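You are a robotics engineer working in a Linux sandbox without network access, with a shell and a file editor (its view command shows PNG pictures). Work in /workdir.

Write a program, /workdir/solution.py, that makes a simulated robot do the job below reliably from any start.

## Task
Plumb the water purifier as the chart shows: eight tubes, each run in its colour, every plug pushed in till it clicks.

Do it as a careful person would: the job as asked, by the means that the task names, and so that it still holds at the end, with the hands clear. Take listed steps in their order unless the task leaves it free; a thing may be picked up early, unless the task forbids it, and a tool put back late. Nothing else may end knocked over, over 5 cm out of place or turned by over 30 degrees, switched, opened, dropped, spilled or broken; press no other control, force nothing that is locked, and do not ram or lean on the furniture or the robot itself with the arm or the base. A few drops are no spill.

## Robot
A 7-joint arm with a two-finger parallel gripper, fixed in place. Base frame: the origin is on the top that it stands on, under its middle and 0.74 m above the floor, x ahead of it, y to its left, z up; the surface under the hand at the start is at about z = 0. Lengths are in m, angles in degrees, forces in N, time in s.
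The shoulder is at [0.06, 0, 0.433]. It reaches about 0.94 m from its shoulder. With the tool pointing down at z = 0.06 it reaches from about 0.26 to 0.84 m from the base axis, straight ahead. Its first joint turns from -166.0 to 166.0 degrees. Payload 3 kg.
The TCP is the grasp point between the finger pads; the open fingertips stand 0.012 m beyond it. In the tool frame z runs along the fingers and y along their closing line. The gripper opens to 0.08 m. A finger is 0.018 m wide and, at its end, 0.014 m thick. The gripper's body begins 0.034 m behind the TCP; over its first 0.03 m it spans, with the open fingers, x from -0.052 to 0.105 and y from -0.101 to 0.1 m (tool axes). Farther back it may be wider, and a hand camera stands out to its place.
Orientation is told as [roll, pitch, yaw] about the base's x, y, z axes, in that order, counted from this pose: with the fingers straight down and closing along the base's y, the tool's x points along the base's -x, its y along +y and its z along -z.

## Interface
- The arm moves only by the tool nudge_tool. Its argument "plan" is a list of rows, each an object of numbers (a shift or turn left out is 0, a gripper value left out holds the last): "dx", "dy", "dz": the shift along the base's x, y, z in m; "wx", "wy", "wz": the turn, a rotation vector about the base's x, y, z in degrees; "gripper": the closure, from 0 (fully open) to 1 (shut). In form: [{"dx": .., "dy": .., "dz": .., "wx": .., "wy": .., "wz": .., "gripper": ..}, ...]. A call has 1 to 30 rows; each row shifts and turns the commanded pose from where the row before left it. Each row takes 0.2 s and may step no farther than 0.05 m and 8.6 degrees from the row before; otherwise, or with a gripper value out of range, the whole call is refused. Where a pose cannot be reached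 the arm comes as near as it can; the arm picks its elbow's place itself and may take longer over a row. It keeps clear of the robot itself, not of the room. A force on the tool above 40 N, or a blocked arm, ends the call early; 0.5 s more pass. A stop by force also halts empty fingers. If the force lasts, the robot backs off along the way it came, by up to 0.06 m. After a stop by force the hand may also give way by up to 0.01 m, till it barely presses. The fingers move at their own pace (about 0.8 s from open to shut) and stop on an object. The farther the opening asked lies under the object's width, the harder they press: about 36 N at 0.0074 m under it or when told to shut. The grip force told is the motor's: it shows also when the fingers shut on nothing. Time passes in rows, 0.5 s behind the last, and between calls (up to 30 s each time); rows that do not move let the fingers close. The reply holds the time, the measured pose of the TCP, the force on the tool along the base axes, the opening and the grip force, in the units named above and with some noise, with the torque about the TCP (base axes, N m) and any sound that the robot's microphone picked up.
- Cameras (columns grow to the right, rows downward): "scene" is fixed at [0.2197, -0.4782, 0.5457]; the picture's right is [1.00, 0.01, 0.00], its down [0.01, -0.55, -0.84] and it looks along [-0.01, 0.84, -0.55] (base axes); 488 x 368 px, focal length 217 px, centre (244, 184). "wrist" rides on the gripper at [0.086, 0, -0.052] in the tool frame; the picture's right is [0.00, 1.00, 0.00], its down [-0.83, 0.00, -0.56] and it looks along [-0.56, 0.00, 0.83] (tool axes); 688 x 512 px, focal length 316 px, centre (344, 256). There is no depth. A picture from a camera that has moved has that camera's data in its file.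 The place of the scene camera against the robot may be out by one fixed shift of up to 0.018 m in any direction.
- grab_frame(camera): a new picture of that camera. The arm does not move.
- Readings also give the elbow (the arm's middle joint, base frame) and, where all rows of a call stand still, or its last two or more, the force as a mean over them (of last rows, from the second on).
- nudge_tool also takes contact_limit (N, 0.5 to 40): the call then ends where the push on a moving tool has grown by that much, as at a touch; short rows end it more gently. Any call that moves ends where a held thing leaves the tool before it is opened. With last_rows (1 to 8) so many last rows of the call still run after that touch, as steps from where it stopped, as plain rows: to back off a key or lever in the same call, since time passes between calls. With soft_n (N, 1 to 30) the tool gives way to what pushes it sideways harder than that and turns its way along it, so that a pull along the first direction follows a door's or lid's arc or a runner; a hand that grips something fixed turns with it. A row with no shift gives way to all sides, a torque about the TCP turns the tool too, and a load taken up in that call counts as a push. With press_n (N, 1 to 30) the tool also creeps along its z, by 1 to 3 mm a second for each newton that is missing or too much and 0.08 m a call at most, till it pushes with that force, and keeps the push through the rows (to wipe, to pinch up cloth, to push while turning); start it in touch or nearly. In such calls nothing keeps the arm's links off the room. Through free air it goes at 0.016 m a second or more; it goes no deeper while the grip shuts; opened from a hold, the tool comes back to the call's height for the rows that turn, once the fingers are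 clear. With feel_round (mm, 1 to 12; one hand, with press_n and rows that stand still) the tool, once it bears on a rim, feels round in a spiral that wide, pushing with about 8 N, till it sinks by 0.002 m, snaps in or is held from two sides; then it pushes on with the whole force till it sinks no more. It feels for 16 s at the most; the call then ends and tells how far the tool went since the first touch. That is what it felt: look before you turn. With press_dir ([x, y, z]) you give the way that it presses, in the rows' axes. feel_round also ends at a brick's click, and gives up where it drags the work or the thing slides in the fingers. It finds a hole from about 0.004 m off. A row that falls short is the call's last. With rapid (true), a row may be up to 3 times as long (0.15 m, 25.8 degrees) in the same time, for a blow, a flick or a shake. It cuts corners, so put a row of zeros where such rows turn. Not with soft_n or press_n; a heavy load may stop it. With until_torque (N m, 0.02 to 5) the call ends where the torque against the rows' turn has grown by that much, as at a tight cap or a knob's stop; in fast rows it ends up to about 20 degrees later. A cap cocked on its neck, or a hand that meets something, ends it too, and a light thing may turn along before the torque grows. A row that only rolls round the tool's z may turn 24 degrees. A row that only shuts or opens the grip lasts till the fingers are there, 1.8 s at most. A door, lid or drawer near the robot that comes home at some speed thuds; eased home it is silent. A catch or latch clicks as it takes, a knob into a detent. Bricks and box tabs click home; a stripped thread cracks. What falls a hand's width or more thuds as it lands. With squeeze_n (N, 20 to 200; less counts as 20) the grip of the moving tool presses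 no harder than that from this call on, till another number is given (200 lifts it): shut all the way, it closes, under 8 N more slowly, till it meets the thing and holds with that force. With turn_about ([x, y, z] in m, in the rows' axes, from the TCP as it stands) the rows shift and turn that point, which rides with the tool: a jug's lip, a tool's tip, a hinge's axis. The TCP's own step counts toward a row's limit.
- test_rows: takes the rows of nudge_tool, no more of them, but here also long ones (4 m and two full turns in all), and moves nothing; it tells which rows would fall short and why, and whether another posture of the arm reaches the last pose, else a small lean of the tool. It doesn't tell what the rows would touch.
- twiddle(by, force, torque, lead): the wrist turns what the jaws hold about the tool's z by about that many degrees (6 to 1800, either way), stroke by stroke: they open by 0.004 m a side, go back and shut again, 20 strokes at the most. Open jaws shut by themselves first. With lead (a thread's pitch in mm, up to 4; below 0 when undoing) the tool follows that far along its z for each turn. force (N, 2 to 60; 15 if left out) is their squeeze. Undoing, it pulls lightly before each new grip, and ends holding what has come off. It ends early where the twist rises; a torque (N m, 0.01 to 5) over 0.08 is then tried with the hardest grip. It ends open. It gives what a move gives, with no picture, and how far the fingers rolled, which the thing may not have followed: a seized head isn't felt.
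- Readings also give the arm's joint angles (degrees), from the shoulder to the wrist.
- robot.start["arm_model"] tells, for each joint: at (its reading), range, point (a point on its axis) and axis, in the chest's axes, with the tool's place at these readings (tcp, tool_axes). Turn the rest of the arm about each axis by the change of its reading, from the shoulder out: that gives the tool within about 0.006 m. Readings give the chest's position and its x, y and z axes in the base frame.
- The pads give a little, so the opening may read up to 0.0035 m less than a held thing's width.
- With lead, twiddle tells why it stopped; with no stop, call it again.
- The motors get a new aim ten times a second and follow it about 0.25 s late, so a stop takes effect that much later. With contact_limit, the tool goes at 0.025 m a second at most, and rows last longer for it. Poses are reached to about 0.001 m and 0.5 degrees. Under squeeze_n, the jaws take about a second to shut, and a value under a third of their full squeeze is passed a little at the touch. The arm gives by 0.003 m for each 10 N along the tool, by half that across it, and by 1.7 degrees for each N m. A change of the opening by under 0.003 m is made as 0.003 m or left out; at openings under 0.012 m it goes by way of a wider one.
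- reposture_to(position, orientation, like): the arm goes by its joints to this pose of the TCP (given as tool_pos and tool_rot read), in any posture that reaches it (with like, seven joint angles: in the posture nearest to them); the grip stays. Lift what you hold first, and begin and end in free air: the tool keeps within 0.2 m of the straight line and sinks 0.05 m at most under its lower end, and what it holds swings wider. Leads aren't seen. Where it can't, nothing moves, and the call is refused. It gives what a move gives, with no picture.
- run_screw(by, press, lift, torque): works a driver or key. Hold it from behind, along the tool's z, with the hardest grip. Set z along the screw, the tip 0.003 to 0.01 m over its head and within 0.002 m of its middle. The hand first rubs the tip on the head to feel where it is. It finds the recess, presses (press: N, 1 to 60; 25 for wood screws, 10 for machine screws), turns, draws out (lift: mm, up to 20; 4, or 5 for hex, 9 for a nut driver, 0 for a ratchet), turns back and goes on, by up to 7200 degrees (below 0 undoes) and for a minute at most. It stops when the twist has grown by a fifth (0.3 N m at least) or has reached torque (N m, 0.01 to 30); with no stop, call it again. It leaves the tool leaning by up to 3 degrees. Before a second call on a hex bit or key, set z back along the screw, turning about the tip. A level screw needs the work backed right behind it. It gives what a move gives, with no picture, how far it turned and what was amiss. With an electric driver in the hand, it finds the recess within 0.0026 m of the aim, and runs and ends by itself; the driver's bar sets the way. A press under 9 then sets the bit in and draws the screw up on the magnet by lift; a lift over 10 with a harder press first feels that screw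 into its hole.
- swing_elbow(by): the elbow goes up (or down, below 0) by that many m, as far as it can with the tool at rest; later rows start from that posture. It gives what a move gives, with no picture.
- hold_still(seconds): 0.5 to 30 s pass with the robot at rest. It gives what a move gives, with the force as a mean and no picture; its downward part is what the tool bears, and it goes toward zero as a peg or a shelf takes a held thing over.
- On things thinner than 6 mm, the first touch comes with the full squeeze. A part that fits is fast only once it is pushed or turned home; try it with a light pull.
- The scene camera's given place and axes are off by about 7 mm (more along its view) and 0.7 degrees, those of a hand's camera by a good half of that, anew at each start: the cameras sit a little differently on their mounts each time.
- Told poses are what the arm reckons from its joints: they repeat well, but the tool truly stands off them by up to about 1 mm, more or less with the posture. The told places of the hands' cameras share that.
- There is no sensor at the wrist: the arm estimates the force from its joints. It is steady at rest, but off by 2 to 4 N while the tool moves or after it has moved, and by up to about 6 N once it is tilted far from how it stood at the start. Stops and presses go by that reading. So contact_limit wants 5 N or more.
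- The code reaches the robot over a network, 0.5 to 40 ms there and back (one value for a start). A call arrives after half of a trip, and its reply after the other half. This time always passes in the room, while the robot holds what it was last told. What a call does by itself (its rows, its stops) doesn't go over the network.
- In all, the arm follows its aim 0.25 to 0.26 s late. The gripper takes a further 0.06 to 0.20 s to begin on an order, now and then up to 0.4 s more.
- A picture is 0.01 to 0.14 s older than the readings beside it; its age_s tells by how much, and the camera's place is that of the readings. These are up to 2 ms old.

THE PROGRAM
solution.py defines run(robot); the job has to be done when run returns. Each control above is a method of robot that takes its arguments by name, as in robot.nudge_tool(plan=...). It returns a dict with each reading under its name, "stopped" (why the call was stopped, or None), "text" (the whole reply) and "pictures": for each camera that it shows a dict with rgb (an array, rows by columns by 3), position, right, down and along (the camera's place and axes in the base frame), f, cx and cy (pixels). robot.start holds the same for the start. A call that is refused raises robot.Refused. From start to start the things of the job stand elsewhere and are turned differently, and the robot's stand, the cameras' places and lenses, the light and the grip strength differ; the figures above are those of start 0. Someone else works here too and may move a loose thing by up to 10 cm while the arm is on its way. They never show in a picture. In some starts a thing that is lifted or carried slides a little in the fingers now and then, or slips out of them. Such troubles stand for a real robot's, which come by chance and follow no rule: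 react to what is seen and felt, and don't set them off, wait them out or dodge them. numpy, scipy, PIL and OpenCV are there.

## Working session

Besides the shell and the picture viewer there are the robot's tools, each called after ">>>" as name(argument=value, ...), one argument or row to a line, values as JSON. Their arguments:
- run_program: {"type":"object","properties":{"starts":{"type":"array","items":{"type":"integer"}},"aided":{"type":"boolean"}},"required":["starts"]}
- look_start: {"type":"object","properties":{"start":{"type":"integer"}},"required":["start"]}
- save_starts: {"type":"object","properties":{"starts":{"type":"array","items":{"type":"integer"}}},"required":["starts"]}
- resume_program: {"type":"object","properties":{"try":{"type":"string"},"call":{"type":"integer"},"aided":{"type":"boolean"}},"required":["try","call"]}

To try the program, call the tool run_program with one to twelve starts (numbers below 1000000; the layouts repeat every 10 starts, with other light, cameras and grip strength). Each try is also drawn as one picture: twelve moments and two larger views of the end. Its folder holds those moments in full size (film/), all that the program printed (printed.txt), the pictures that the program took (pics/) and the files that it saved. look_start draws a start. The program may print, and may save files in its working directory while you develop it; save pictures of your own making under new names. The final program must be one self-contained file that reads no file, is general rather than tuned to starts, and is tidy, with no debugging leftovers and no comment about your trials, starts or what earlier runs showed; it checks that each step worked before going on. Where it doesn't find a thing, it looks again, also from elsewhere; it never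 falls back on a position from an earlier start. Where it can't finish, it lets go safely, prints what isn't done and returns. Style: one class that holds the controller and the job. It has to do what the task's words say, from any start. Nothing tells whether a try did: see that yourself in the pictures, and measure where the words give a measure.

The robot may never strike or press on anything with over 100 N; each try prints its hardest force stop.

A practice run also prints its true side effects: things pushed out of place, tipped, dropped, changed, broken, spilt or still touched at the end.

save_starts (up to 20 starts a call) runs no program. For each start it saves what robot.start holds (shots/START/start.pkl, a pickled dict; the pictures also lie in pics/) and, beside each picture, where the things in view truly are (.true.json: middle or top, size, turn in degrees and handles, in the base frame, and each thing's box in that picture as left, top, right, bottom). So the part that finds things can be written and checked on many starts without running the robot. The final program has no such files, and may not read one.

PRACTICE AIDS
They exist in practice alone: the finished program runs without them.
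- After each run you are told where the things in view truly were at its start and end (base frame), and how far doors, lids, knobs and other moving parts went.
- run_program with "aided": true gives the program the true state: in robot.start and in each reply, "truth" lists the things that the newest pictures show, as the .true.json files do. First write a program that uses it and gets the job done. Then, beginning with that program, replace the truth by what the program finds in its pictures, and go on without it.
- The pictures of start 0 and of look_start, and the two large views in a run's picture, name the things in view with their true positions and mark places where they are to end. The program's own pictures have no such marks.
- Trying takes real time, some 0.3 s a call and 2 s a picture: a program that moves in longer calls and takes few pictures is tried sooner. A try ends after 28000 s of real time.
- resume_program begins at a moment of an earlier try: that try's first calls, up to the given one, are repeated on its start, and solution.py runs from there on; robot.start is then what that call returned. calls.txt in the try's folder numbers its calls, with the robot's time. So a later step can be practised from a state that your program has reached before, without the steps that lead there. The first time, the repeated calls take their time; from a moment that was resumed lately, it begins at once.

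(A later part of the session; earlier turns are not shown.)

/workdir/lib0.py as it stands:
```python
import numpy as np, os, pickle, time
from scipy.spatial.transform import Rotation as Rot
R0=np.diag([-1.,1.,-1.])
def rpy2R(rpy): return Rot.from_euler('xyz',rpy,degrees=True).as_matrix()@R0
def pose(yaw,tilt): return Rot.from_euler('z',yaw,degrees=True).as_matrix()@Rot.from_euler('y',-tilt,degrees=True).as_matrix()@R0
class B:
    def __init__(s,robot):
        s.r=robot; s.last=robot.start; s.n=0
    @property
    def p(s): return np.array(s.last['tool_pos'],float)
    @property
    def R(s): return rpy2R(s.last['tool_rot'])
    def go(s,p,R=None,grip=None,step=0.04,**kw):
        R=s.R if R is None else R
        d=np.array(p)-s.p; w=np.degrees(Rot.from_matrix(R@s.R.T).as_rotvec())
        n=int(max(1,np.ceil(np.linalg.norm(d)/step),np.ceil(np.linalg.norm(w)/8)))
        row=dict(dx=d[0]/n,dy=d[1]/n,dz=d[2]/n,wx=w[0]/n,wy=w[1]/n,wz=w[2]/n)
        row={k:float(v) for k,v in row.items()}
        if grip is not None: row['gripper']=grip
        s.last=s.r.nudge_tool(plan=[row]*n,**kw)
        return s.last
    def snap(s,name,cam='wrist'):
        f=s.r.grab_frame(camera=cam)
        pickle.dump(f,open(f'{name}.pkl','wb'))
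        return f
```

>>> run_program(
  starts=[9],
  aided=true,
)

```text
start 9: the program ran to its end; ended at 17 s after 21 calls; force stops 0; side effects: none; picture: runs/003_start9/film.png
truly, at the start (base frame, m): red tube middle [0.227, 0.272, 0.004]; stem plug middle [0.349, 0.267, 0.008], turned -104.0 degrees; stem plug middle [0.338, 0.22, 0.008], turned -104.0 degrees; yellow tube middle [0.235, 0.516, 0.004]; stem plug middle [0.357, 0.526, 0.008], turned -97.0 degrees; stem plug middle [0.352, 0.478, 0.008], turned -97.0 degrees; yellow tube middle [0.218, 0.162, 0.004]; stem plug middle [0.339, 0.18, 0.008], turned -93.0 degrees; stem plug middle [0.337, 0.132, 0.008], turned -93.0 degrees; yellow tube middle [0.233, -0.023, 0.004]; stem plug middle [0.355, -0.019, 0.008], turned -100.0 degrees; stem plug middle [0.347, -0.066, 0.008], turned -100.0 degrees; black tube middle [0.23, 0.072, 0.004]; stem plug middle [0.352, 0.09, 0.008], turned -93.0 degrees; stem plug middle [0.349, 0.042, 0.008], turned -93.0 degrees; blue tube middle [0.229, 0.398, 0.004]
truly, at the end (base frame, m): red tube middle [0.227, 0.272, 0.004]; stem plug middle [0.349, 0.267, 0.008], turned -104.0 degrees; stem plug middle [0.338, 0.22, 0.008], turned -104.0 degrees; yellow tube middle [0.235, 0.516, 0.004]; stem plug middle [0.357, 0.526, 0.008], turned -97.0 degrees; stem plug middle [0.352, 0.478, 0.008], turned -97.0 degrees; yellow tube middle [0.218, 0.162, 0.004]; stem plug middle [0.339, 0.18, 0.008], turned -93.0 degrees; stem plug middle [0.337, 0.132, 0.008], turned -93.0 degrees; yellow tube middle [0.233, -0.023, 0.004]; stem plug middle [0.355, -0.019, 0.008], turned -100.0 degrees; stem plug middle [0.347, -0.066, 0.008], turned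 -100.0 degrees; black tube middle [0.23, 0.072, 0.004]; stem plug middle [0.352, 0.09, 0.008], turned -93.0 degrees; stem plug middle [0.349, 0.042, 0.008], turned -93.0 degrees; blue tube middle [0.229, 0.398, 0.004]
-14.9, -0.1]
force: [0.7, 0.4, 0.1]
wrist_torque: [-0.01, -0.04, -0.3]
grip_width: 0.08
finger_force: 0.0
joint angles: [-3.2, 12.2, 15.9, 155.3, -104.6, 6.5, 116.0]
elbow: [0.205, 0.0149, 0.725]
joints allow a turn about the tool's z of: [0.0, -360.0]
chest position: [0.0001, 0.0001, 0.433]
chest axes: [[1.0, 0.0, -0.0001], [0.0, 1.0, 0.0], [0.0001, 0.0, 1.0]]
[]
t: 8.4
tool_pos: [0.38, -0.0001, 0.1605]
tool_rot: [0.0, -14.9, 0.1]
force: [0.0, 0.3, 0.1]
wrist_torque: [0.11, -0.05, -0.19]
grip_width: 0.08
finger_force: 0.2
joint angles: [-39.4, 13.0, 24.4, 154.8, -132.8, 1.7, 116.3]
elbow: [0.1931, -0.0649, 0.7238]
joints allow a turn about the tool's z of: [40.0, -360.0]
chest position: [0.0001, 0.0001, 0.433]
chest axes: [[1.0, 0.0, 0.0], [0.0, 1.0, 0.0], [0.0, 0.0, 1.0]]
[]
t: 10.0
tool_pos: [0.3796, -0.1503, 0.1597]
tool_rot: [-0.1, -14.9, 0.0]
force: [0.4, 0.2, 1.9]
wrist_torque: [-0.03, 0.15, -0.23]
grip_width: 0.08
finger_force: 0.0
joint angles: [-61.3, 18.6, 18.3, 147.8, -128.2, -5.8, 84.4]
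elbow: [0.1672, -0.1409, 0.707]
joints allow a turn about the tool's z of: [80.0, -330.0]
chest position: [0.0001, 0.0001, 0.433]
chest axes: [[1.0, -0.0001, 0.0], [0.0001, 1.0, 0.0], [0.0, 0.0, 1.0]]
[]
t: 11.5
tool_pos: [0.3605, 0.0014, 0.0904]
tool_rot: [-0.4, -15.0, 0.0]
force: [0.1, 0.5, 1.0]
wrist_torque: [-0.05, -0.11, -0.22]
grip_width: 0.08
finger_force: 0.0
joint angles: [-73.7, 40.1, 47.5, 157.4, -134.4, 28.1, 98.7]
elbow: [0.1878, -0.2191, 0.6389]
joints allow a turn about the tool's z of: [70.0, -360.0]
chest position: [0.0001, 0.0001, 0.433]
chest axes: [[1.0, 0.0, 0.0], [0.0, 1.0, 0.0], [0.0, 0.0, 1.0]]
[]
t: 13.9
tool_pos: [0.3593, 0.3001, 0.0904]
tool_rot: [-0.3, -15.0, 0.0]
force: [1.0, 0.0, 0.8]
wrist_torque: [0.01, -0.1, -0.22]
grip_width: 0.08
finger_force: 0.0
joint angles: [-30.2, 62.9, 62.0, 142.9, -111.1, 58.0, 117.1]
elbow: [0.3552, -0.087, 0.5419]
joints allow a turn about the tool's z of: [10.0, -330.0]
chest position: [0.0001, 0.0002, 0.433]
chest axes: [[1.0, 0.0001, 0.0], [-0.0001, 1.0, 0.0], [0.0, 0.0, 1.0]]
[]
t: 15.2
tool_pos: [0.3603, 0.4499, 0.0896]
tool_rot: [0.2, -15.2, 0.1]
force: [0.8, 0.3, 1.0]
wrist_torque: [0.11, -0.09, -0.24]
grip_width: 0.08
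finger_force: 0.1
joint angles: [-8.1, 73.0, 64.5, 122.2, -104.0, 65.6, 116.9]
elbow: [0.38, 0.0299, 0.4911]
joints allow a turn about the tool's z of: [0.0, -320.0]
chest position: [0.0001, 0.0001, 0.433]
chest axes: [[1.0, 0.0001, 0.0], [-0.0001, 1.0, 0.0], [0.0, 0.0, 1.0]]
[]
```

```bash
cd /workdir; ls -R runs/003_start9 | head -100; head -90 runs/003_start9/printed.txt | cut -c1-400; cat runs/003_start9/calls.txt | cut -c1-200
```

```text
runs/003_start9:
a0.pkl
a1.pkl
b0.pkl
b1.pkl
b2.pkl
b3.pkl
b4.pkl
c0.pkl
c1.pkl
c2.pkl
calls.txt
film
film.png
pics
printed.txt
solution.py

runs/003_start9/film:
00_0s.png
01_0s.png
02_6s.png
03_6s.png
04_6s.png
05_12s.png
06_12s.png
07_17s.png
08_17s.png
09_17s.png
10_17s.png
11_17s.png

runs/003_start9/pics:
000_scene.json
000_scene.png
000_wrist.json
000_wrist.png
002_wrist.json
002_wrist.png
004_wrist.json
004_wrist.png
006_wrist.json
006_wrist.png
009_wrist.json
009_wrist.png
011_wrist.json
011_wrist.png
013_wrist.json
013_wrist.png
015_wrist.json
015_wrist.png
018_wrist.json
018_wrist.png
020_wrist.json
020_wrist.png
022_wrist.json
022_wrist.png
/workdir/runs/003_start9 ['.link', 'solution.py', 'printed.txt', 'pics'] True
t: 0.8
tool_pos: [0.3498, 0.3003, 0.3302]
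tool_rot: [0.0, 0.0, 0.1]
force: [1.0, 1.2, 1.7]
wrist_torque: [-0.05, 0.15, -0.05]
grip_width: 0.08
finger_force: 0.1
joint angles: [44.9, -13.7, 1.1, 150.2, 0.4, 43.5, 45.6]
elbow: [0.063, 0.0051, 0.7597]
joints allow a turn about the tool's z of: [80.0, -300.0]
chest position: [0.0001, 0.0001, 0.433]
chest axes: [[1.0, 0.0, 0.0], [0.0, 1.0, 0.0], [0.0, 0.0, 1.0]]
dict_keys(['stopped', 'text', 't', 'tool_pos', 'tool_rot', 'force', 'wrist_torque', 'grip_width', 'finger_force', 'joint angles', 'elbow', "joints allow a turn about the tool's z of", 'chest position', 'chest axes', 'truth', 'pictures']) dict_keys([])
[{'name': 'red tube', 'centre': [0.227, 0.272, 0.004], 'corners': [[0.153, 0.307, 0.003], [0.148, 0.27, 0.003], [0.314, 0.226, 0.008], [0.326, 0.272, 0.008]], 'top_z': 0.008}, {'name': 'stem plug', 'centre': [0.349, 0.267, 0.008], 'size': [0.015, 0.015, 0.044], 'yaw': -104.0, 'tilt': 90, 'foot_top_z': [0.0, 0.015]}, {'name': 'stem plug', 'centre': [0.338, 0.22, 0.008], 'size': [0.015, 0.015, 0.044
taken dict_keys(['stopped', 'text', 'taken', 'truth', 'pictures'])
t: 2.5
tool_pos: [0.38, 0.2994, 0.3005]
tool_rot: [-0.1, -39.9, -0.2]
force: [-1.2, 1.8, 0.2]
wrist_torque: [-0.04, -0.24, -0.4]
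grip_width: 0.08
finger_force: 0.0
joint angles: [13.7, -11.2, 31.3, 155.6, -78.5, 22.3, 118.1]
elbow: [0.0569, 0.043, 0.7571]
joints allow a turn about the tool's z of: [0.0, -320.0]
chest position: [0.0001, 0.0001, 0.433]
chest axes: [[1.0, 0.0, 0.0], [0.0, 1.0, 0.0], [0.0, 0.0, 1.0]]
t: 4.3
tool_pos: [0.3798, 0.4503, 0.1599]
tool_rot: [0.2, -15.0, -0.1]
force: [0.0, 1.5, 1.5]
wrist_torque: [0.01, 0.01, -0.24]
grip_width: 0.08
finger_force: 0.2
joint angles: [19.4, 33.3, 34.1, 125.5, -65.2, 32.0, 105.9]
elbow: [0.2621, 0.1199, 0.66]
joints allow a turn about the tool's z of: [100.0, -320.0]
chest position: [0.0001, 0.0001, 0.433]
chest axes: [[1.0, 0.0001, 0.0], [-0.0001, 1.0, 0.0], [0.0, 0.0, 1.0]]
[]
t: 5.7
tool_pos: [0.3801, 0.2996, 0.1598]
tool_rot: [0.3, -15.2, 0.1]
force: [1.2, 0.1, 0.3]
wrist_torque: [0.2, 0.07, -0.1]
grip_width: 0.08
finger_force: 0.1
joint angles: [8.3, 19.7, 27.7, 145.6, -78.4, 17.5, 109.3]
elbow: [0.2279, 0.0629, 0.7061]
joints allow a turn about the tool's z of: [10.0, -320.0]
chest position: [0.0001, 0.0001, 0.433]
chest axes: [[1.0, 0.0, 0.0], [0.0, 1.0, 0.0], [0.0, 0.0, 1.0]]
[]
t: 7.1
tool_pos: [0.3799, 0.1497, 0.1601]
tool_rot: [0.1, -14.9, -0.1]
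force: [0.7, 0.4, 0.1]
wrist_torque: [-0.01, -0.04, -0.3]
grip_width: 0.08
finger_force: 0.0
joint angles: [-3.2, 12.2, 15.9, 155.3, -104.6, 6.5, 116.0]
elbow: [0.205, 0.0149, 0.725]
joints allow a turn about the tool's z of: [0.0, -360.0]
chest position: [0.0001, 0.0001, 0.433]
chest axes: [[1.0, 0.0, -0.0001], [0.0, 1.0, 0.0], [0.0001, 0.0, 1.0]]
[]
t: 8.4
tool_pos: [0.38, -0.0001, 0.1605]
tool_rot: [0.0, -14.9, 0.1]
force: [0.0, 0.3, 0.1]
wrist_torque: [0.11, -0.05, -0.19]
grip_width: 0.08
finger_force: 0.2
joint angles: [-39.4, 13.0, 24.4, 154.8, -132.8, 1.7, 116.3]
elbow: [0.1931, -0.0649, 0.7238]
joints allow a turn about the tool's z of: [40.0, -360.0]
chest position: [0.0001, 0.0001, 0.433]
chest axes: [[1.0, 0.0, 0.0], [0.0, 1.0, 0.0], [0.0, 0.0, 1.0]]
[]
t: 10.0
tool_pos: [0.3796, -0.1503, 0.1597]
tool_rot: [-0.1, -14.9, 0.0]
force: [0.4, 0.2, 1.9]
wrist_torque: [-0.03, 0.15, -0.23]
grip_width: 0.08
finger_force: 0.0
joint angles: [-61.3, 18.6, 18.3, 147.8, -128.2, -5.8, 84.4]
elbow: [0.1672, -0.1409, 0.707]
joints allow a turn about the tool's z of: [80.0, -330.0]
1 0.8 s nudge_tool
2 0.8 s grab_frame
3 2.5 s nudge_tool
4 2.6 s grab_frame
5 4.3 s nudge_tool
6 4.3 s grab_frame
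7 5.7 s nudge_tool
8 5.7 s grab_frame
9 7.1 s nudge_tool
10 7.1 s grab_frame
11 8.4 s nudge_tool
12 8.5 s grab_frame
13 10.0 s nudge_tool
14 10.0 s grab_frame
15 11.5 s nudge_tool
16 11.6 s grab_frame
17 13.9 s nudge_tool
18 13.9 s grab_frame
19 15.2 s nudge_tool
20 15.3 s grab_frame
21 17.4 s nudge_tool
```

View /workdir/runs/003_start9/film.png

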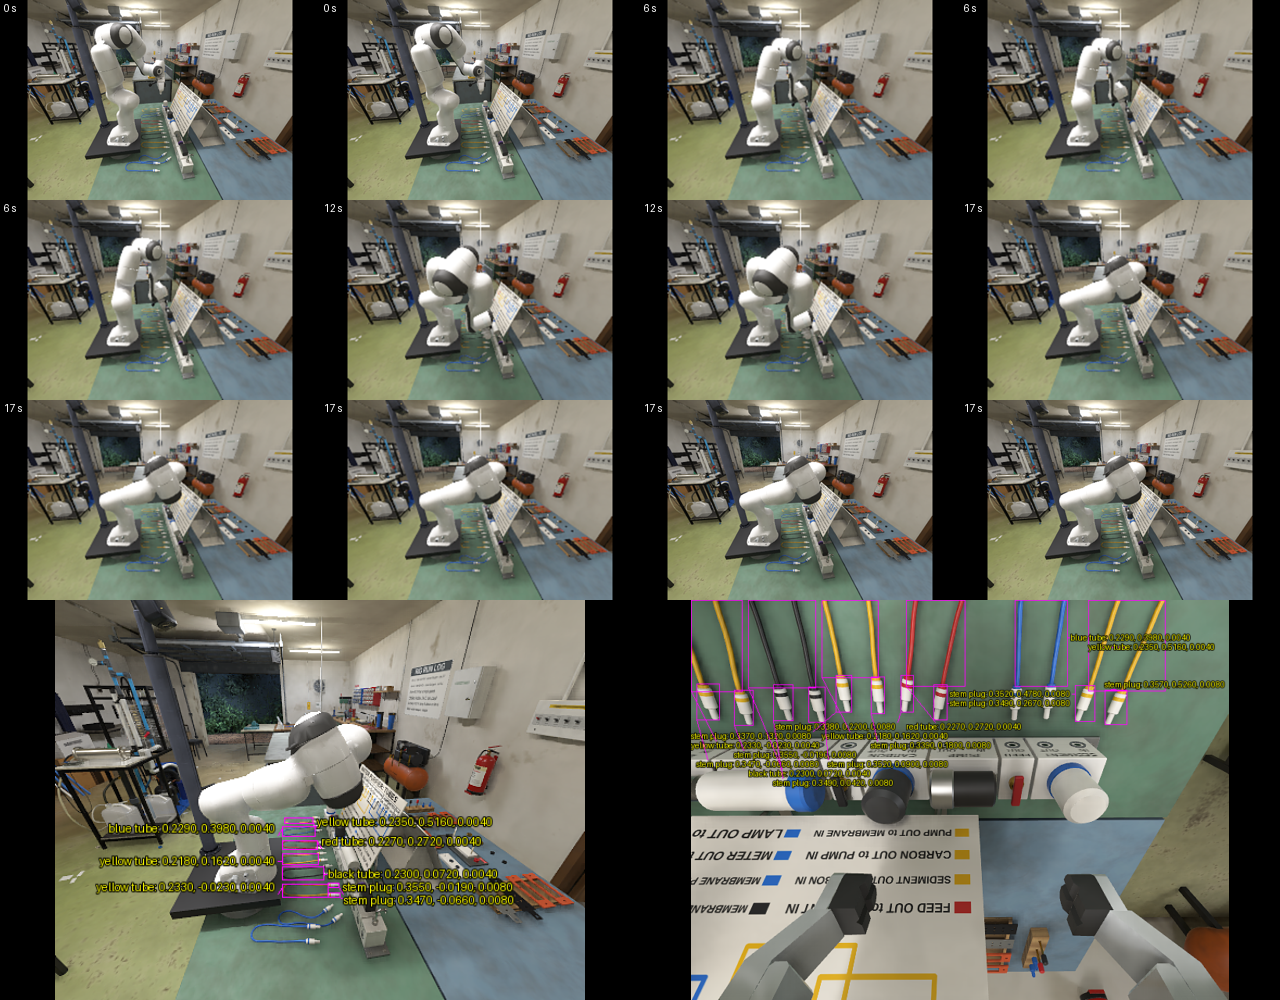

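```bash
cd /workdir; python3 -c "
import pickle,cv2,numpy as np
g=lambda n: pickle.load(open(f'runs/003_start9/{n}.pkl','rb'))['pictures']['wrist']['rgb'][::-1,::-1,::-1]
cv2.imwrite('v/a.png',np.vstack([np.hstack([g('a1'),g('b0'),g('b1')]),np.hstack([g('b2'),g('b3'),g('b4')])]))
cv2.imwrite('v/b.png',cv2.resize(g('c1'),None,fx=2,fy=2,interpolation=cv2.INTER_CUBIC))
"
```

```text
(no output)
```

View /workdir/v/a.png

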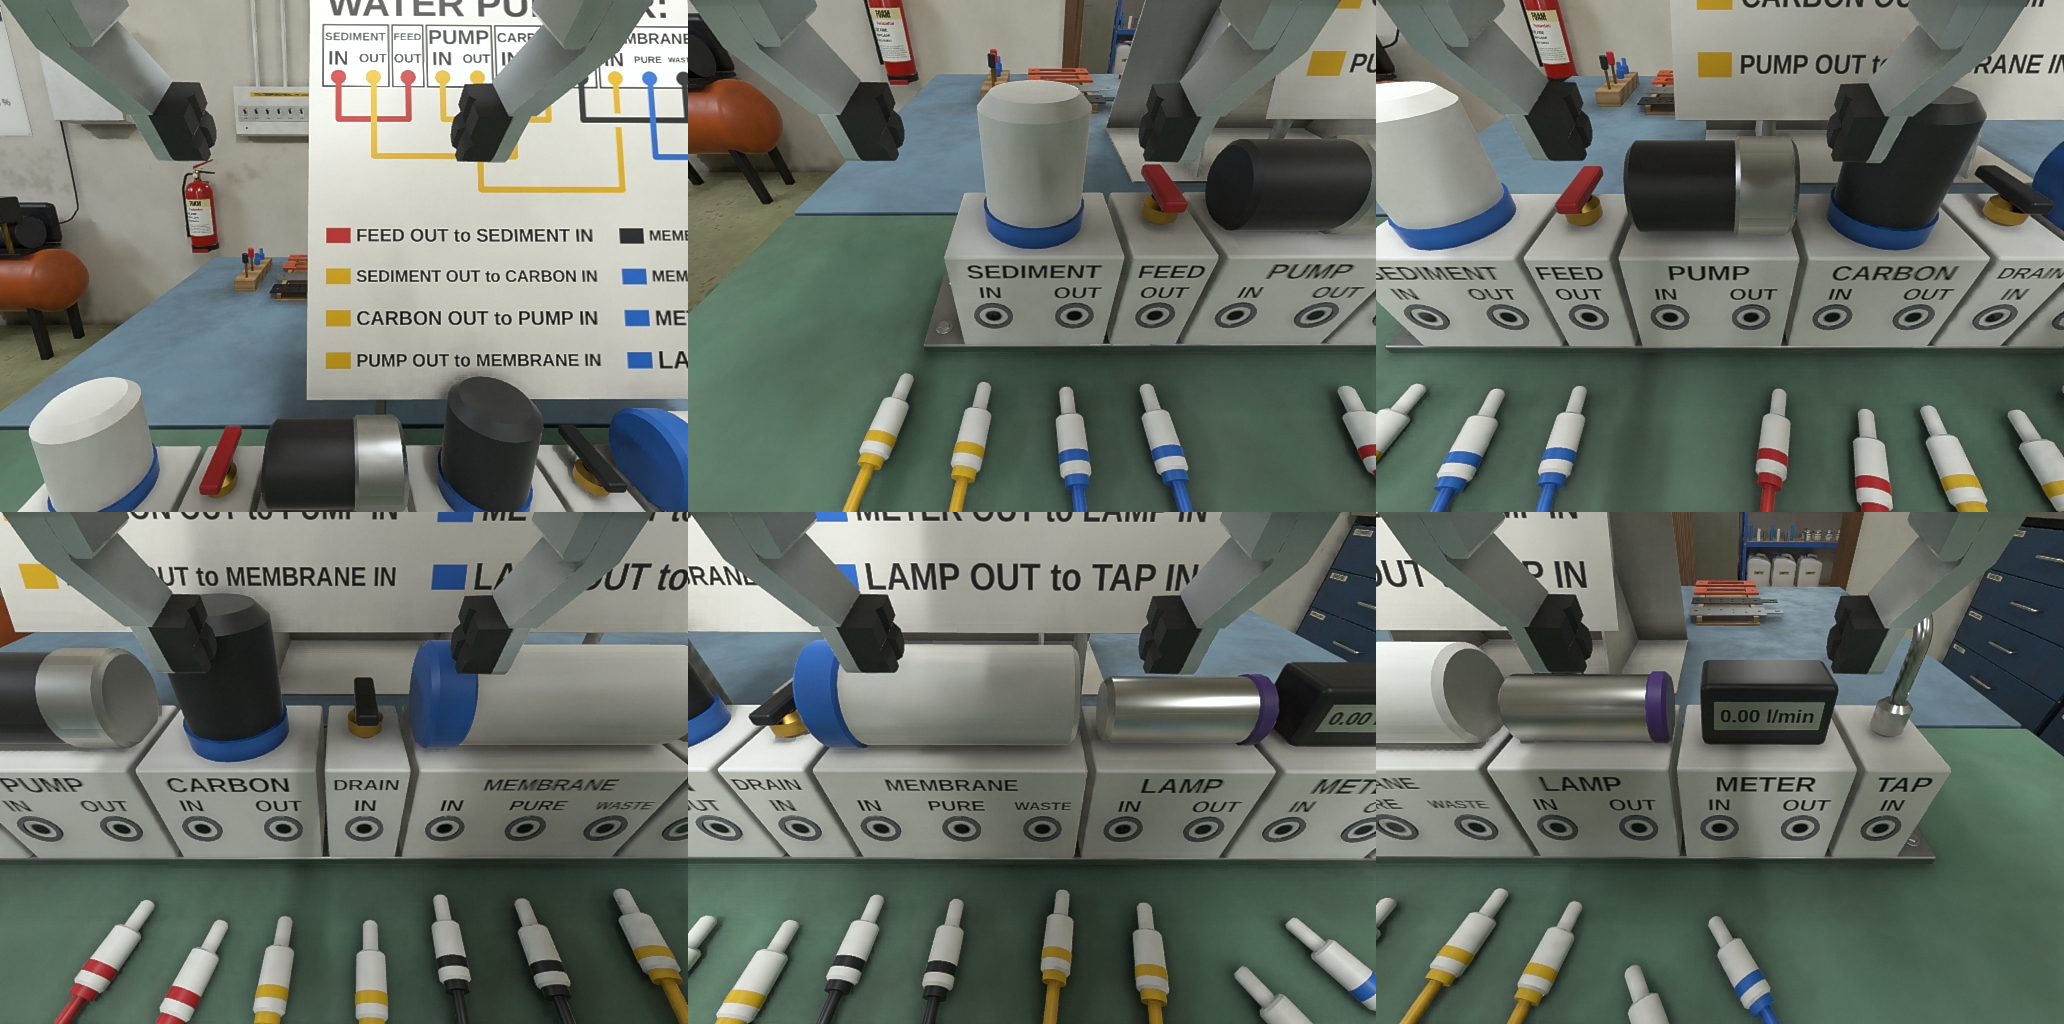

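View /workdir/v/b.png

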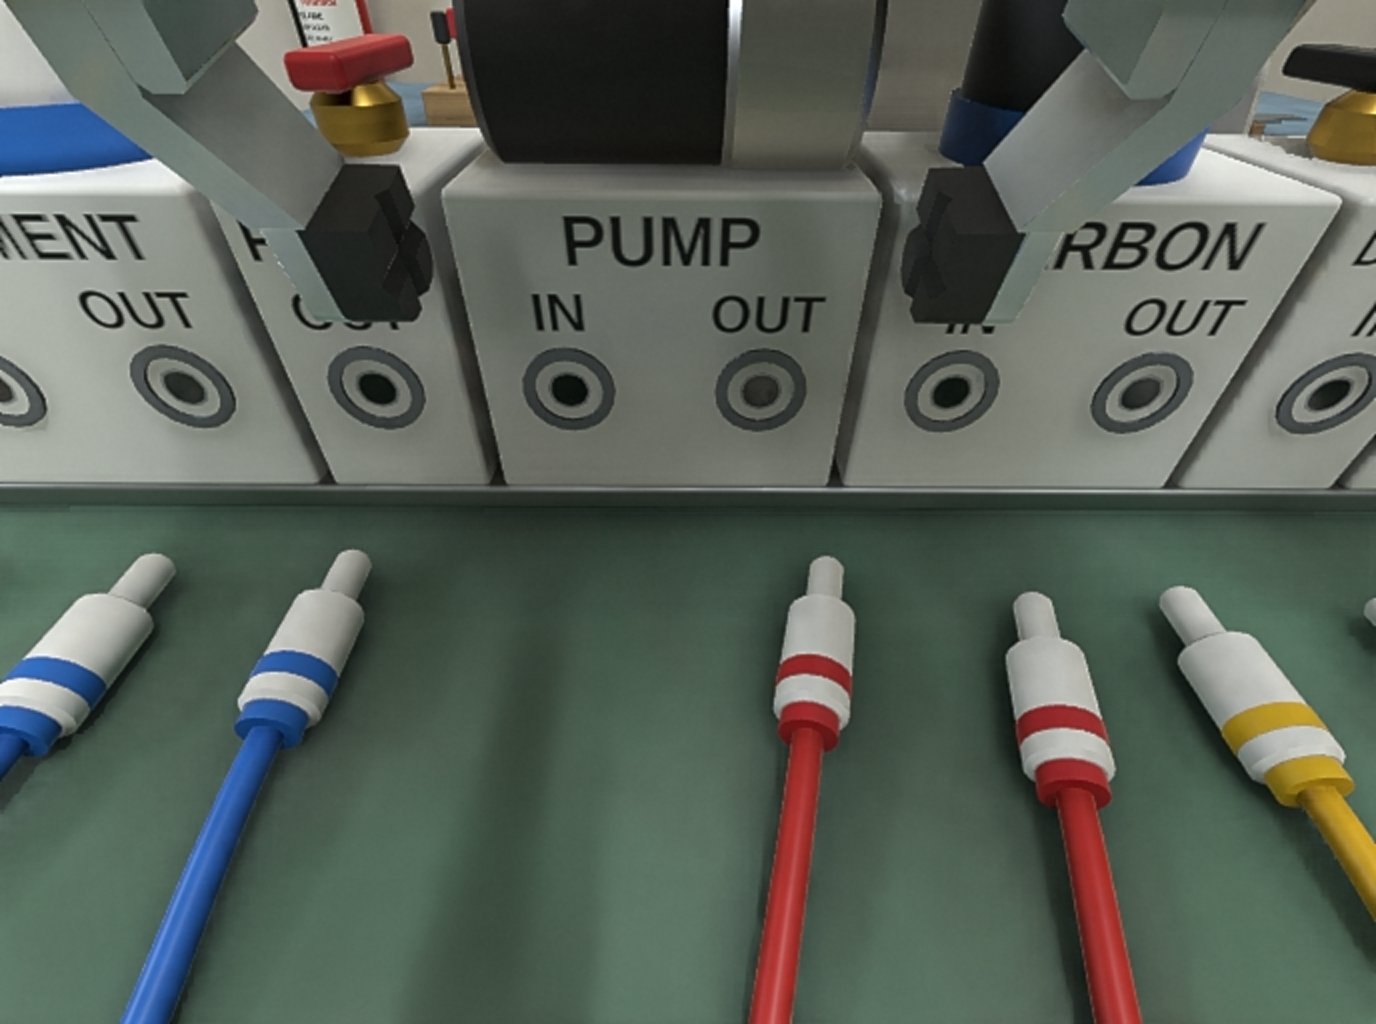

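```bash
cd /workdir; cat > tri.py <<'EOF'
import pickle,numpy as np
def L(n,run='003_start9'): return pickle.load(open(f'runs/{run}/{n}.pkl','rb'))['pictures']['wrist']
def ray(c,u,v):
    d=c['along']+c['right']*(u-c['cx'])/c['f']+c['down']*(v-c['cy'])/c['f']; return c['position'],d/np.linalg.norm(d)
def tri(rs):
    A=sum(np.eye(3)-np.outer(d,d) for p,d in rs); b=sum((np.eye(3)-np.outer(d,d))@p for p,d in rs)
    x=np.linalg.solve(A,b); return x,[np.linalg.norm(np.cross(x-p,d)) for p,d in rs]
if __name__=='__main__':
    def r(n,u,v): return ray(L(n),688-u,512-v)
    print('pump in',tri([r('b0',1238-688,316),r('b1',1670-1376,317),r('b2',39,828-512),r('c1',569/2,389/2)]))
    print('pump out',tri([r('b0',1316-688,316),r('b1',1752-1376,317),r('b2',122,828-512),r('c1',761/2,390/2)]))
    print('carb in',tri([r('b1',1832-1376,317),r('b2',202,828-512),r('c1',952/2,391/2)]))
    print('sed in',tri([r('b0',993-688,316),r('b1',1426-1376,317)]))
    print('lamp in',tri([r('b3',1123-688,828-512),r('b4',1557-1376,828-512)]))
    print('meter in',tri([r('b3',1284-688,828-512),r('b4',1720-1376,828-512)]))
    print('pump TL',tri([r('b1',1620-1376,258),r('c1',446/2,195/2)]))
    print('pump BL',tri([r('b1',1644-1376,346),r('c1',505/2,484/2)]))
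    print('pump BR',tri([r('b1',1783-1376,346),r('c1',833/2,486/2),r('b2',167,857-512)]))
    print('carb TR',tri([r('b1',1989-1376,258),r('c1',1340/2,200/2),r('b2',322,770-512)]))
    print('drain back',tri([r('b2',330,706-512),r('b3',725-688,706-512)]))
    print('chart BL',tri([r('b1',1675-1376,119),r('a1',307,399),r('b0',1266-688,119)]))
    print('sed cyl top',tri([r('b0',1035-688,95),r('a1',85,412)]))
    print('chart BR',tri([r('b4',1617-1376,631-512),r('b3',1245-688,631-512)]))
EOF
python3 tri.py
cat lib0.py > solution.py; cat >> solution.py <<'EOF'
def run(robot):
    b=B(robot)
    c=robot.start['pictures']['scene']
    b.go([0.42,0.0,0.50],pose(0,0))
    p=c['position']+0.33*c['along']; p[2]-=0.03
    for i,(yaw,g) in enumerate([(0,0),(-41,0),(-41,1),(-86,0.7),(-131,0.7),(-131,0)]):
        r=b.go(p,pose(yaw,0),grip=g); print(r['text']); robot.hold_still(seconds=0.8)
        b.snap(f's{i}','scene'); b.snap(f'w{i}')
    for i,(yaw,t) in enumerate([(-41,0)]):
        R=Rot.from_rotvec(np.radians(-40)*np.array([np.cos(np.radians(-41)),np.sin(np.radians(-41)),0])).as_matrix()@pose(yaw,0)
        r=b.go(p+[0,0,0.03],R,grip=0.7); print(r['text'])
        b.snap(f't{i}','scene')
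EOF
```

```text
pump in (array([0.40141897, 0.32949132, 0.03848882]), [np.float64(0.0005367794623382309), np.float64(0.0001687010992673742), np.float64(0.0005556671744246119), np.float64(6.3803715849878e-05)])
pump out (array([0.40250016, 0.28161202, 0.03719745]), [np.float64(0.0009042034404317044), np.float64(0.0006063255979255788), np.float64(0.0004647195351845969), np.float64(0.0005066715015689592)])
carb in (array([0.40220062, 0.23392503, 0.03774905]), [np.float64(0.00030608464452479647), np.float64(0.000257718559871483), np.float64(5.3451662464547086e-05)])
sed in (array([0.40216778, 0.47423559, 0.03761593]), [np.float64(2.0821917565786263e-05), np.float64(2.0821917565773846e-05)])
lamp in (array([ 0.40156394, -0.05404294,  0.03805952]), [np.float64(0.00033880071245639065), np.float64(0.00033880071245622975)])
meter in (array([ 0.40228531, -0.15037765,  0.03728691]), [np.float64(0.0003578708848922882), np.float64(0.00035787088489233523)])
pump TL (array([0.4039772 , 0.35004272, 0.08215394]), [np.float64(0.00015602110980259071), np.float64(0.0001560211098025544)])
pump BL (array([0.4012128 , 0.35004161, 0.00878067]), [np.float64(0.0006801097953594617), np.float64(0.0006801097953596737)])
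pump BR (array([0.39761285, 0.26092082, 0.01324718]), [np.float64(0.0008273618615223831), np.float64(0.0017149275445650946), np.float64(0.0013082893246391468)])
carb TR (array([0.40699769, 0.16141549, 0.08003343]), [np.float64(0.0007349815776916456), np.float64(0.0010845748266992328), np.float64(0.0005896967183969401)])
drain back (array([0.42595173, 0.15661783, 0.1061473 ]), [np.float64(0.0001399476677791148), np.float64(0.0001399476677790563)])
chart BL (array([0.46151779, 0.32394798, 0.13131602]), [np.float64(0.0002352367424172721), np.float64(0.00027886423388865907), np.float64(0.0004968820257415104)])
sed cyl top (array([0.43208469, 0.4485199 , 0.14945987]), [np.float64(0.0013499148726414613), np.float64(0.0013499148726415274)])
chart BR (array([ 0.43955964, -0.10124169,  0.138365  ]), [np.float64(0.0004459393953600982), np.float64(0.0004459393953600552)])
```

>>> run_program(
  starts=[7],
)

```text
start 7: the program ran to its end; ended at 24 s after 27 calls; force stops 0; side effects: none; picture: runs/004_start7/film.png
truly, at the start (base frame, m): red tube middle [0.494, 0.268, 0.004]; stem plug middle [0.6, 0.204, 0.008], turned -132.0 degrees; stem plug middle [0.566, 0.17, 0.008], turned -132.0 degrees; yellow tube middle [0.675, 0.353, 0.004]; stem plug middle [0.792, 0.317, 0.008], turned -118.0 degrees; stem plug middle [0.769, 0.275, 0.008], turned -118.0 degrees; yellow tube middle [0.486, 0.155, 0.004]; stem plug middle [0.59, 0.09, 0.008], turned -133.0 degrees; stem plug middle [0.558, 0.055, 0.008], turned -133.0 degrees; yellow tube middle [0.304, 0.058, 0.006]; stem plug middle [0.391, -0.023, 0.008], turned -144.0 degrees; stem plug middle [0.372, -0.044, 0.008], turned -136.0 degrees; black tube middle [0.363, 0.093, 0.007];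 stem plug middle [0.484, 0.067, 0.007], turned -112.0 degrees; stem plug middle [0.464, 0.029, 0.007], turned -110.0 degrees; blue tube middle [0.557, 0.324, 0.004]
truly, at the end (base frame, m): red tube middle [0.494, 0.268, 0.004]; yellow tube middle [0.675, 0.353, 0.004]; yellow tube middle [0.486, 0.155, 0.004]; yellow tube middle [0.304, 0.058, 0.006]; stem plug middle [0.391, -0.023, 0.008], turned -144.0 degrees; stem plug middle [0.372, -0.044, 0.008], turned -136.0 degrees; black tube middle [0.363, 0.093, 0.007]; stem plug middle [0.484, 0.067, 0.007], turned -112.0 degrees; stem plug middle [0.464, 0.029, 0.007], turned -110.0 degrees; blue tube middle [0.557, 0.324, 0.004]; blue tube middle [0.189, -0.098, 0.004]; stem plug middle [0.293, -0.162, 0.008], turned -133.0 degrees; stem plug middle [0.26, -0.197, 0.008], turned -133.0 degrees; blue tube middle [0.275, -0.042, 0.004]; stem plug middle [0.371, -0.118, 0.008], turned -140.0 degrees; stem plug middle [0.334, -0.149, 0.008], turned -140.0 degrees
: [-0.2, 0.0, -41.1]
force: [-0.8, -1.1, 0.5]
wrist_torque: [-0.09, -0.21, 0.03]
grip_width: 0.0799
finger_force: 0.1
joint angles: [14.6, -28.9, -50.6, 133.7, -24.0, 67.5, 18.6]
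elbow: [-0.027, -0.089, 0.735]
joints allow a turn about the tool's z of: [110.0, -260.0]
chest position: [-0.0001, 0.0002, 0.433]
chest axes: [[1.0, 0.0, 0.0], [0.0, 1.0, 0.0], [0.0, 0.0, 1.0]]
t: 10.6
tool_pos: [0.3938, -0.3012, 0.451]
tool_rot: [-0.2, -0.1, -40.9]
force: [-0.7, -0.6, -0.5]
wrist_torque: [-0.07, -0.11, 0.05]
grip_width: 0.0
finger_force: 21.0
joint angles: [14.4, -29.1, -50.5, 133.8, -24.2, 67.6, 18.3]
elbow: [-0.0291, -0.089, 0.7348]
joints allow a turn about the tool's z of: [110.0, -260.0]
chest position: [-0.0001, 0.0002, 0.433]
chest axes: [[1.0, 0.0, 0.0], [0.0, 1.0, 0.0], [0.0, 0.0, 1.0]]
t: 13.7
tool_pos: [0.3938, -0.3011, 0.4511]
tool_rot: [0.1, 0.1, -86.2]
force: [0.4, -1.3, 0.5]
wrist_torque: [0.04, -0.01, 0.03]
grip_width: 0.0241
finger_force: 0.0
joint angles: [5.7, -25.1, -43.4, 134.2, -18.5, 65.6, 59.1]
elbow: [-0.0139, -0.0641, 0.745]
joints allow a turn about the tool's z of: [70.0, -300.0]
chest position: [-0.0001, 0.0002, 0.433]
chest axes: [[1.0, 0.0, 0.0], [0.0, 1.0, 0.0], [0.0, 0.0, 1.0]]
t: 16.8
tool_pos: [0.3937, -0.3017, 0.4512]
tool_rot: [0.2, 0.0, -131.0]
force: [-1.8, 1.0, -0.3]
wrist_torque: [-0.05, -0.22, -0.09]
grip_width: 0.0241
finger_force: 0.0
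joint angles: [-3.7, -22.1, -35.3, 134.5, -14.0, 64.3, 100.2]
elbow: [0.0009, -0.0439, 0.751]
joints allow a turn about the tool's z of: [20.0, -350.0]
chest position: [-0.0001, 0.0002, 0.433]
chest axes: [[1.0, 0.0, 0.0], [0.0, 1.0, 0.0], [0.0, 0.0, 1.0]]
t: 19.4
tool_pos: [0.3939, -0.3015, 0.451]
tool_rot: [-0.3, 0.0, -130.9]
force: [-1.2, 0.0, 0.0]
wrist_torque: [0.06, -0.12, -0.02]
grip_width: 0.0796
finger_force: 0.0
joint angles: [-3.6, -21.7, -35.4, 134.2, -13.7, 64.8, 99.9]
elbow: [0.0029, -0.0441, 0.751]
joints allow a turn about the tool's z of: [20.0, -350.0]
chest position: [-0.0001, 0.0002, 0.433]
chest axes: [[1.0, 0.0, 0.0], [0.0, 1.0, 0.0], [0.0, 0.0, 1.0]]
t: 23.8
tool_pos: [0.3941, -0.3016, 0.4815]
tool_rot: [-39.7, 0.1, -41.1]
force: [-0.6, -1.8, 0.7]
wrist_torque: [0.31, 0.03, -0.19]
grip_width: 0.0241
finger_force: 0.0
joint angles: [6.7, -16.6, -30.5, 129.2, -45.6, 84.3, 32.1]
elbow: [0.043, -0.044, 0.756]
joints allow a turn about the tool's z of: [90.0, -250.0]
chest position: [-0.0001, 0.0002, 0.433]
chest axes: [[1.0, 0.0, 0.0], [0.0, 1.0, 0.0], [0.0, 0.0, 1.0]]
```

```bash
cd /workdir; python3 -c "
import pickle,cv2,numpy as np
def g(n):
    im=pickle.load(open(f'runs/004_start7/{n}.pkl','rb'))['pictures']['scene']['rgb'][30:260,130:360,::-1]
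    return cv2.resize(im,None,fx=2.5,fy=2.5,interpolation=cv2.INTER_CUBIC)
cv2.imwrite('v/a.png',np.vstack([np.hstack([g('s0'),g('s1'),g('s2')]),np.hstack([g('s3'),g('s5'),g('t0')])]))
g=lambda n: pickle.load(open(f'runs/004_start7/{n}.pkl','rb'))['pictures']['wrist']['rgb'][::-1,::-1,::-1]
cv2.imwrite('v/b.png',np.hstack([g('w2'),g('w3')]))
"
```

```text
(no output)
```

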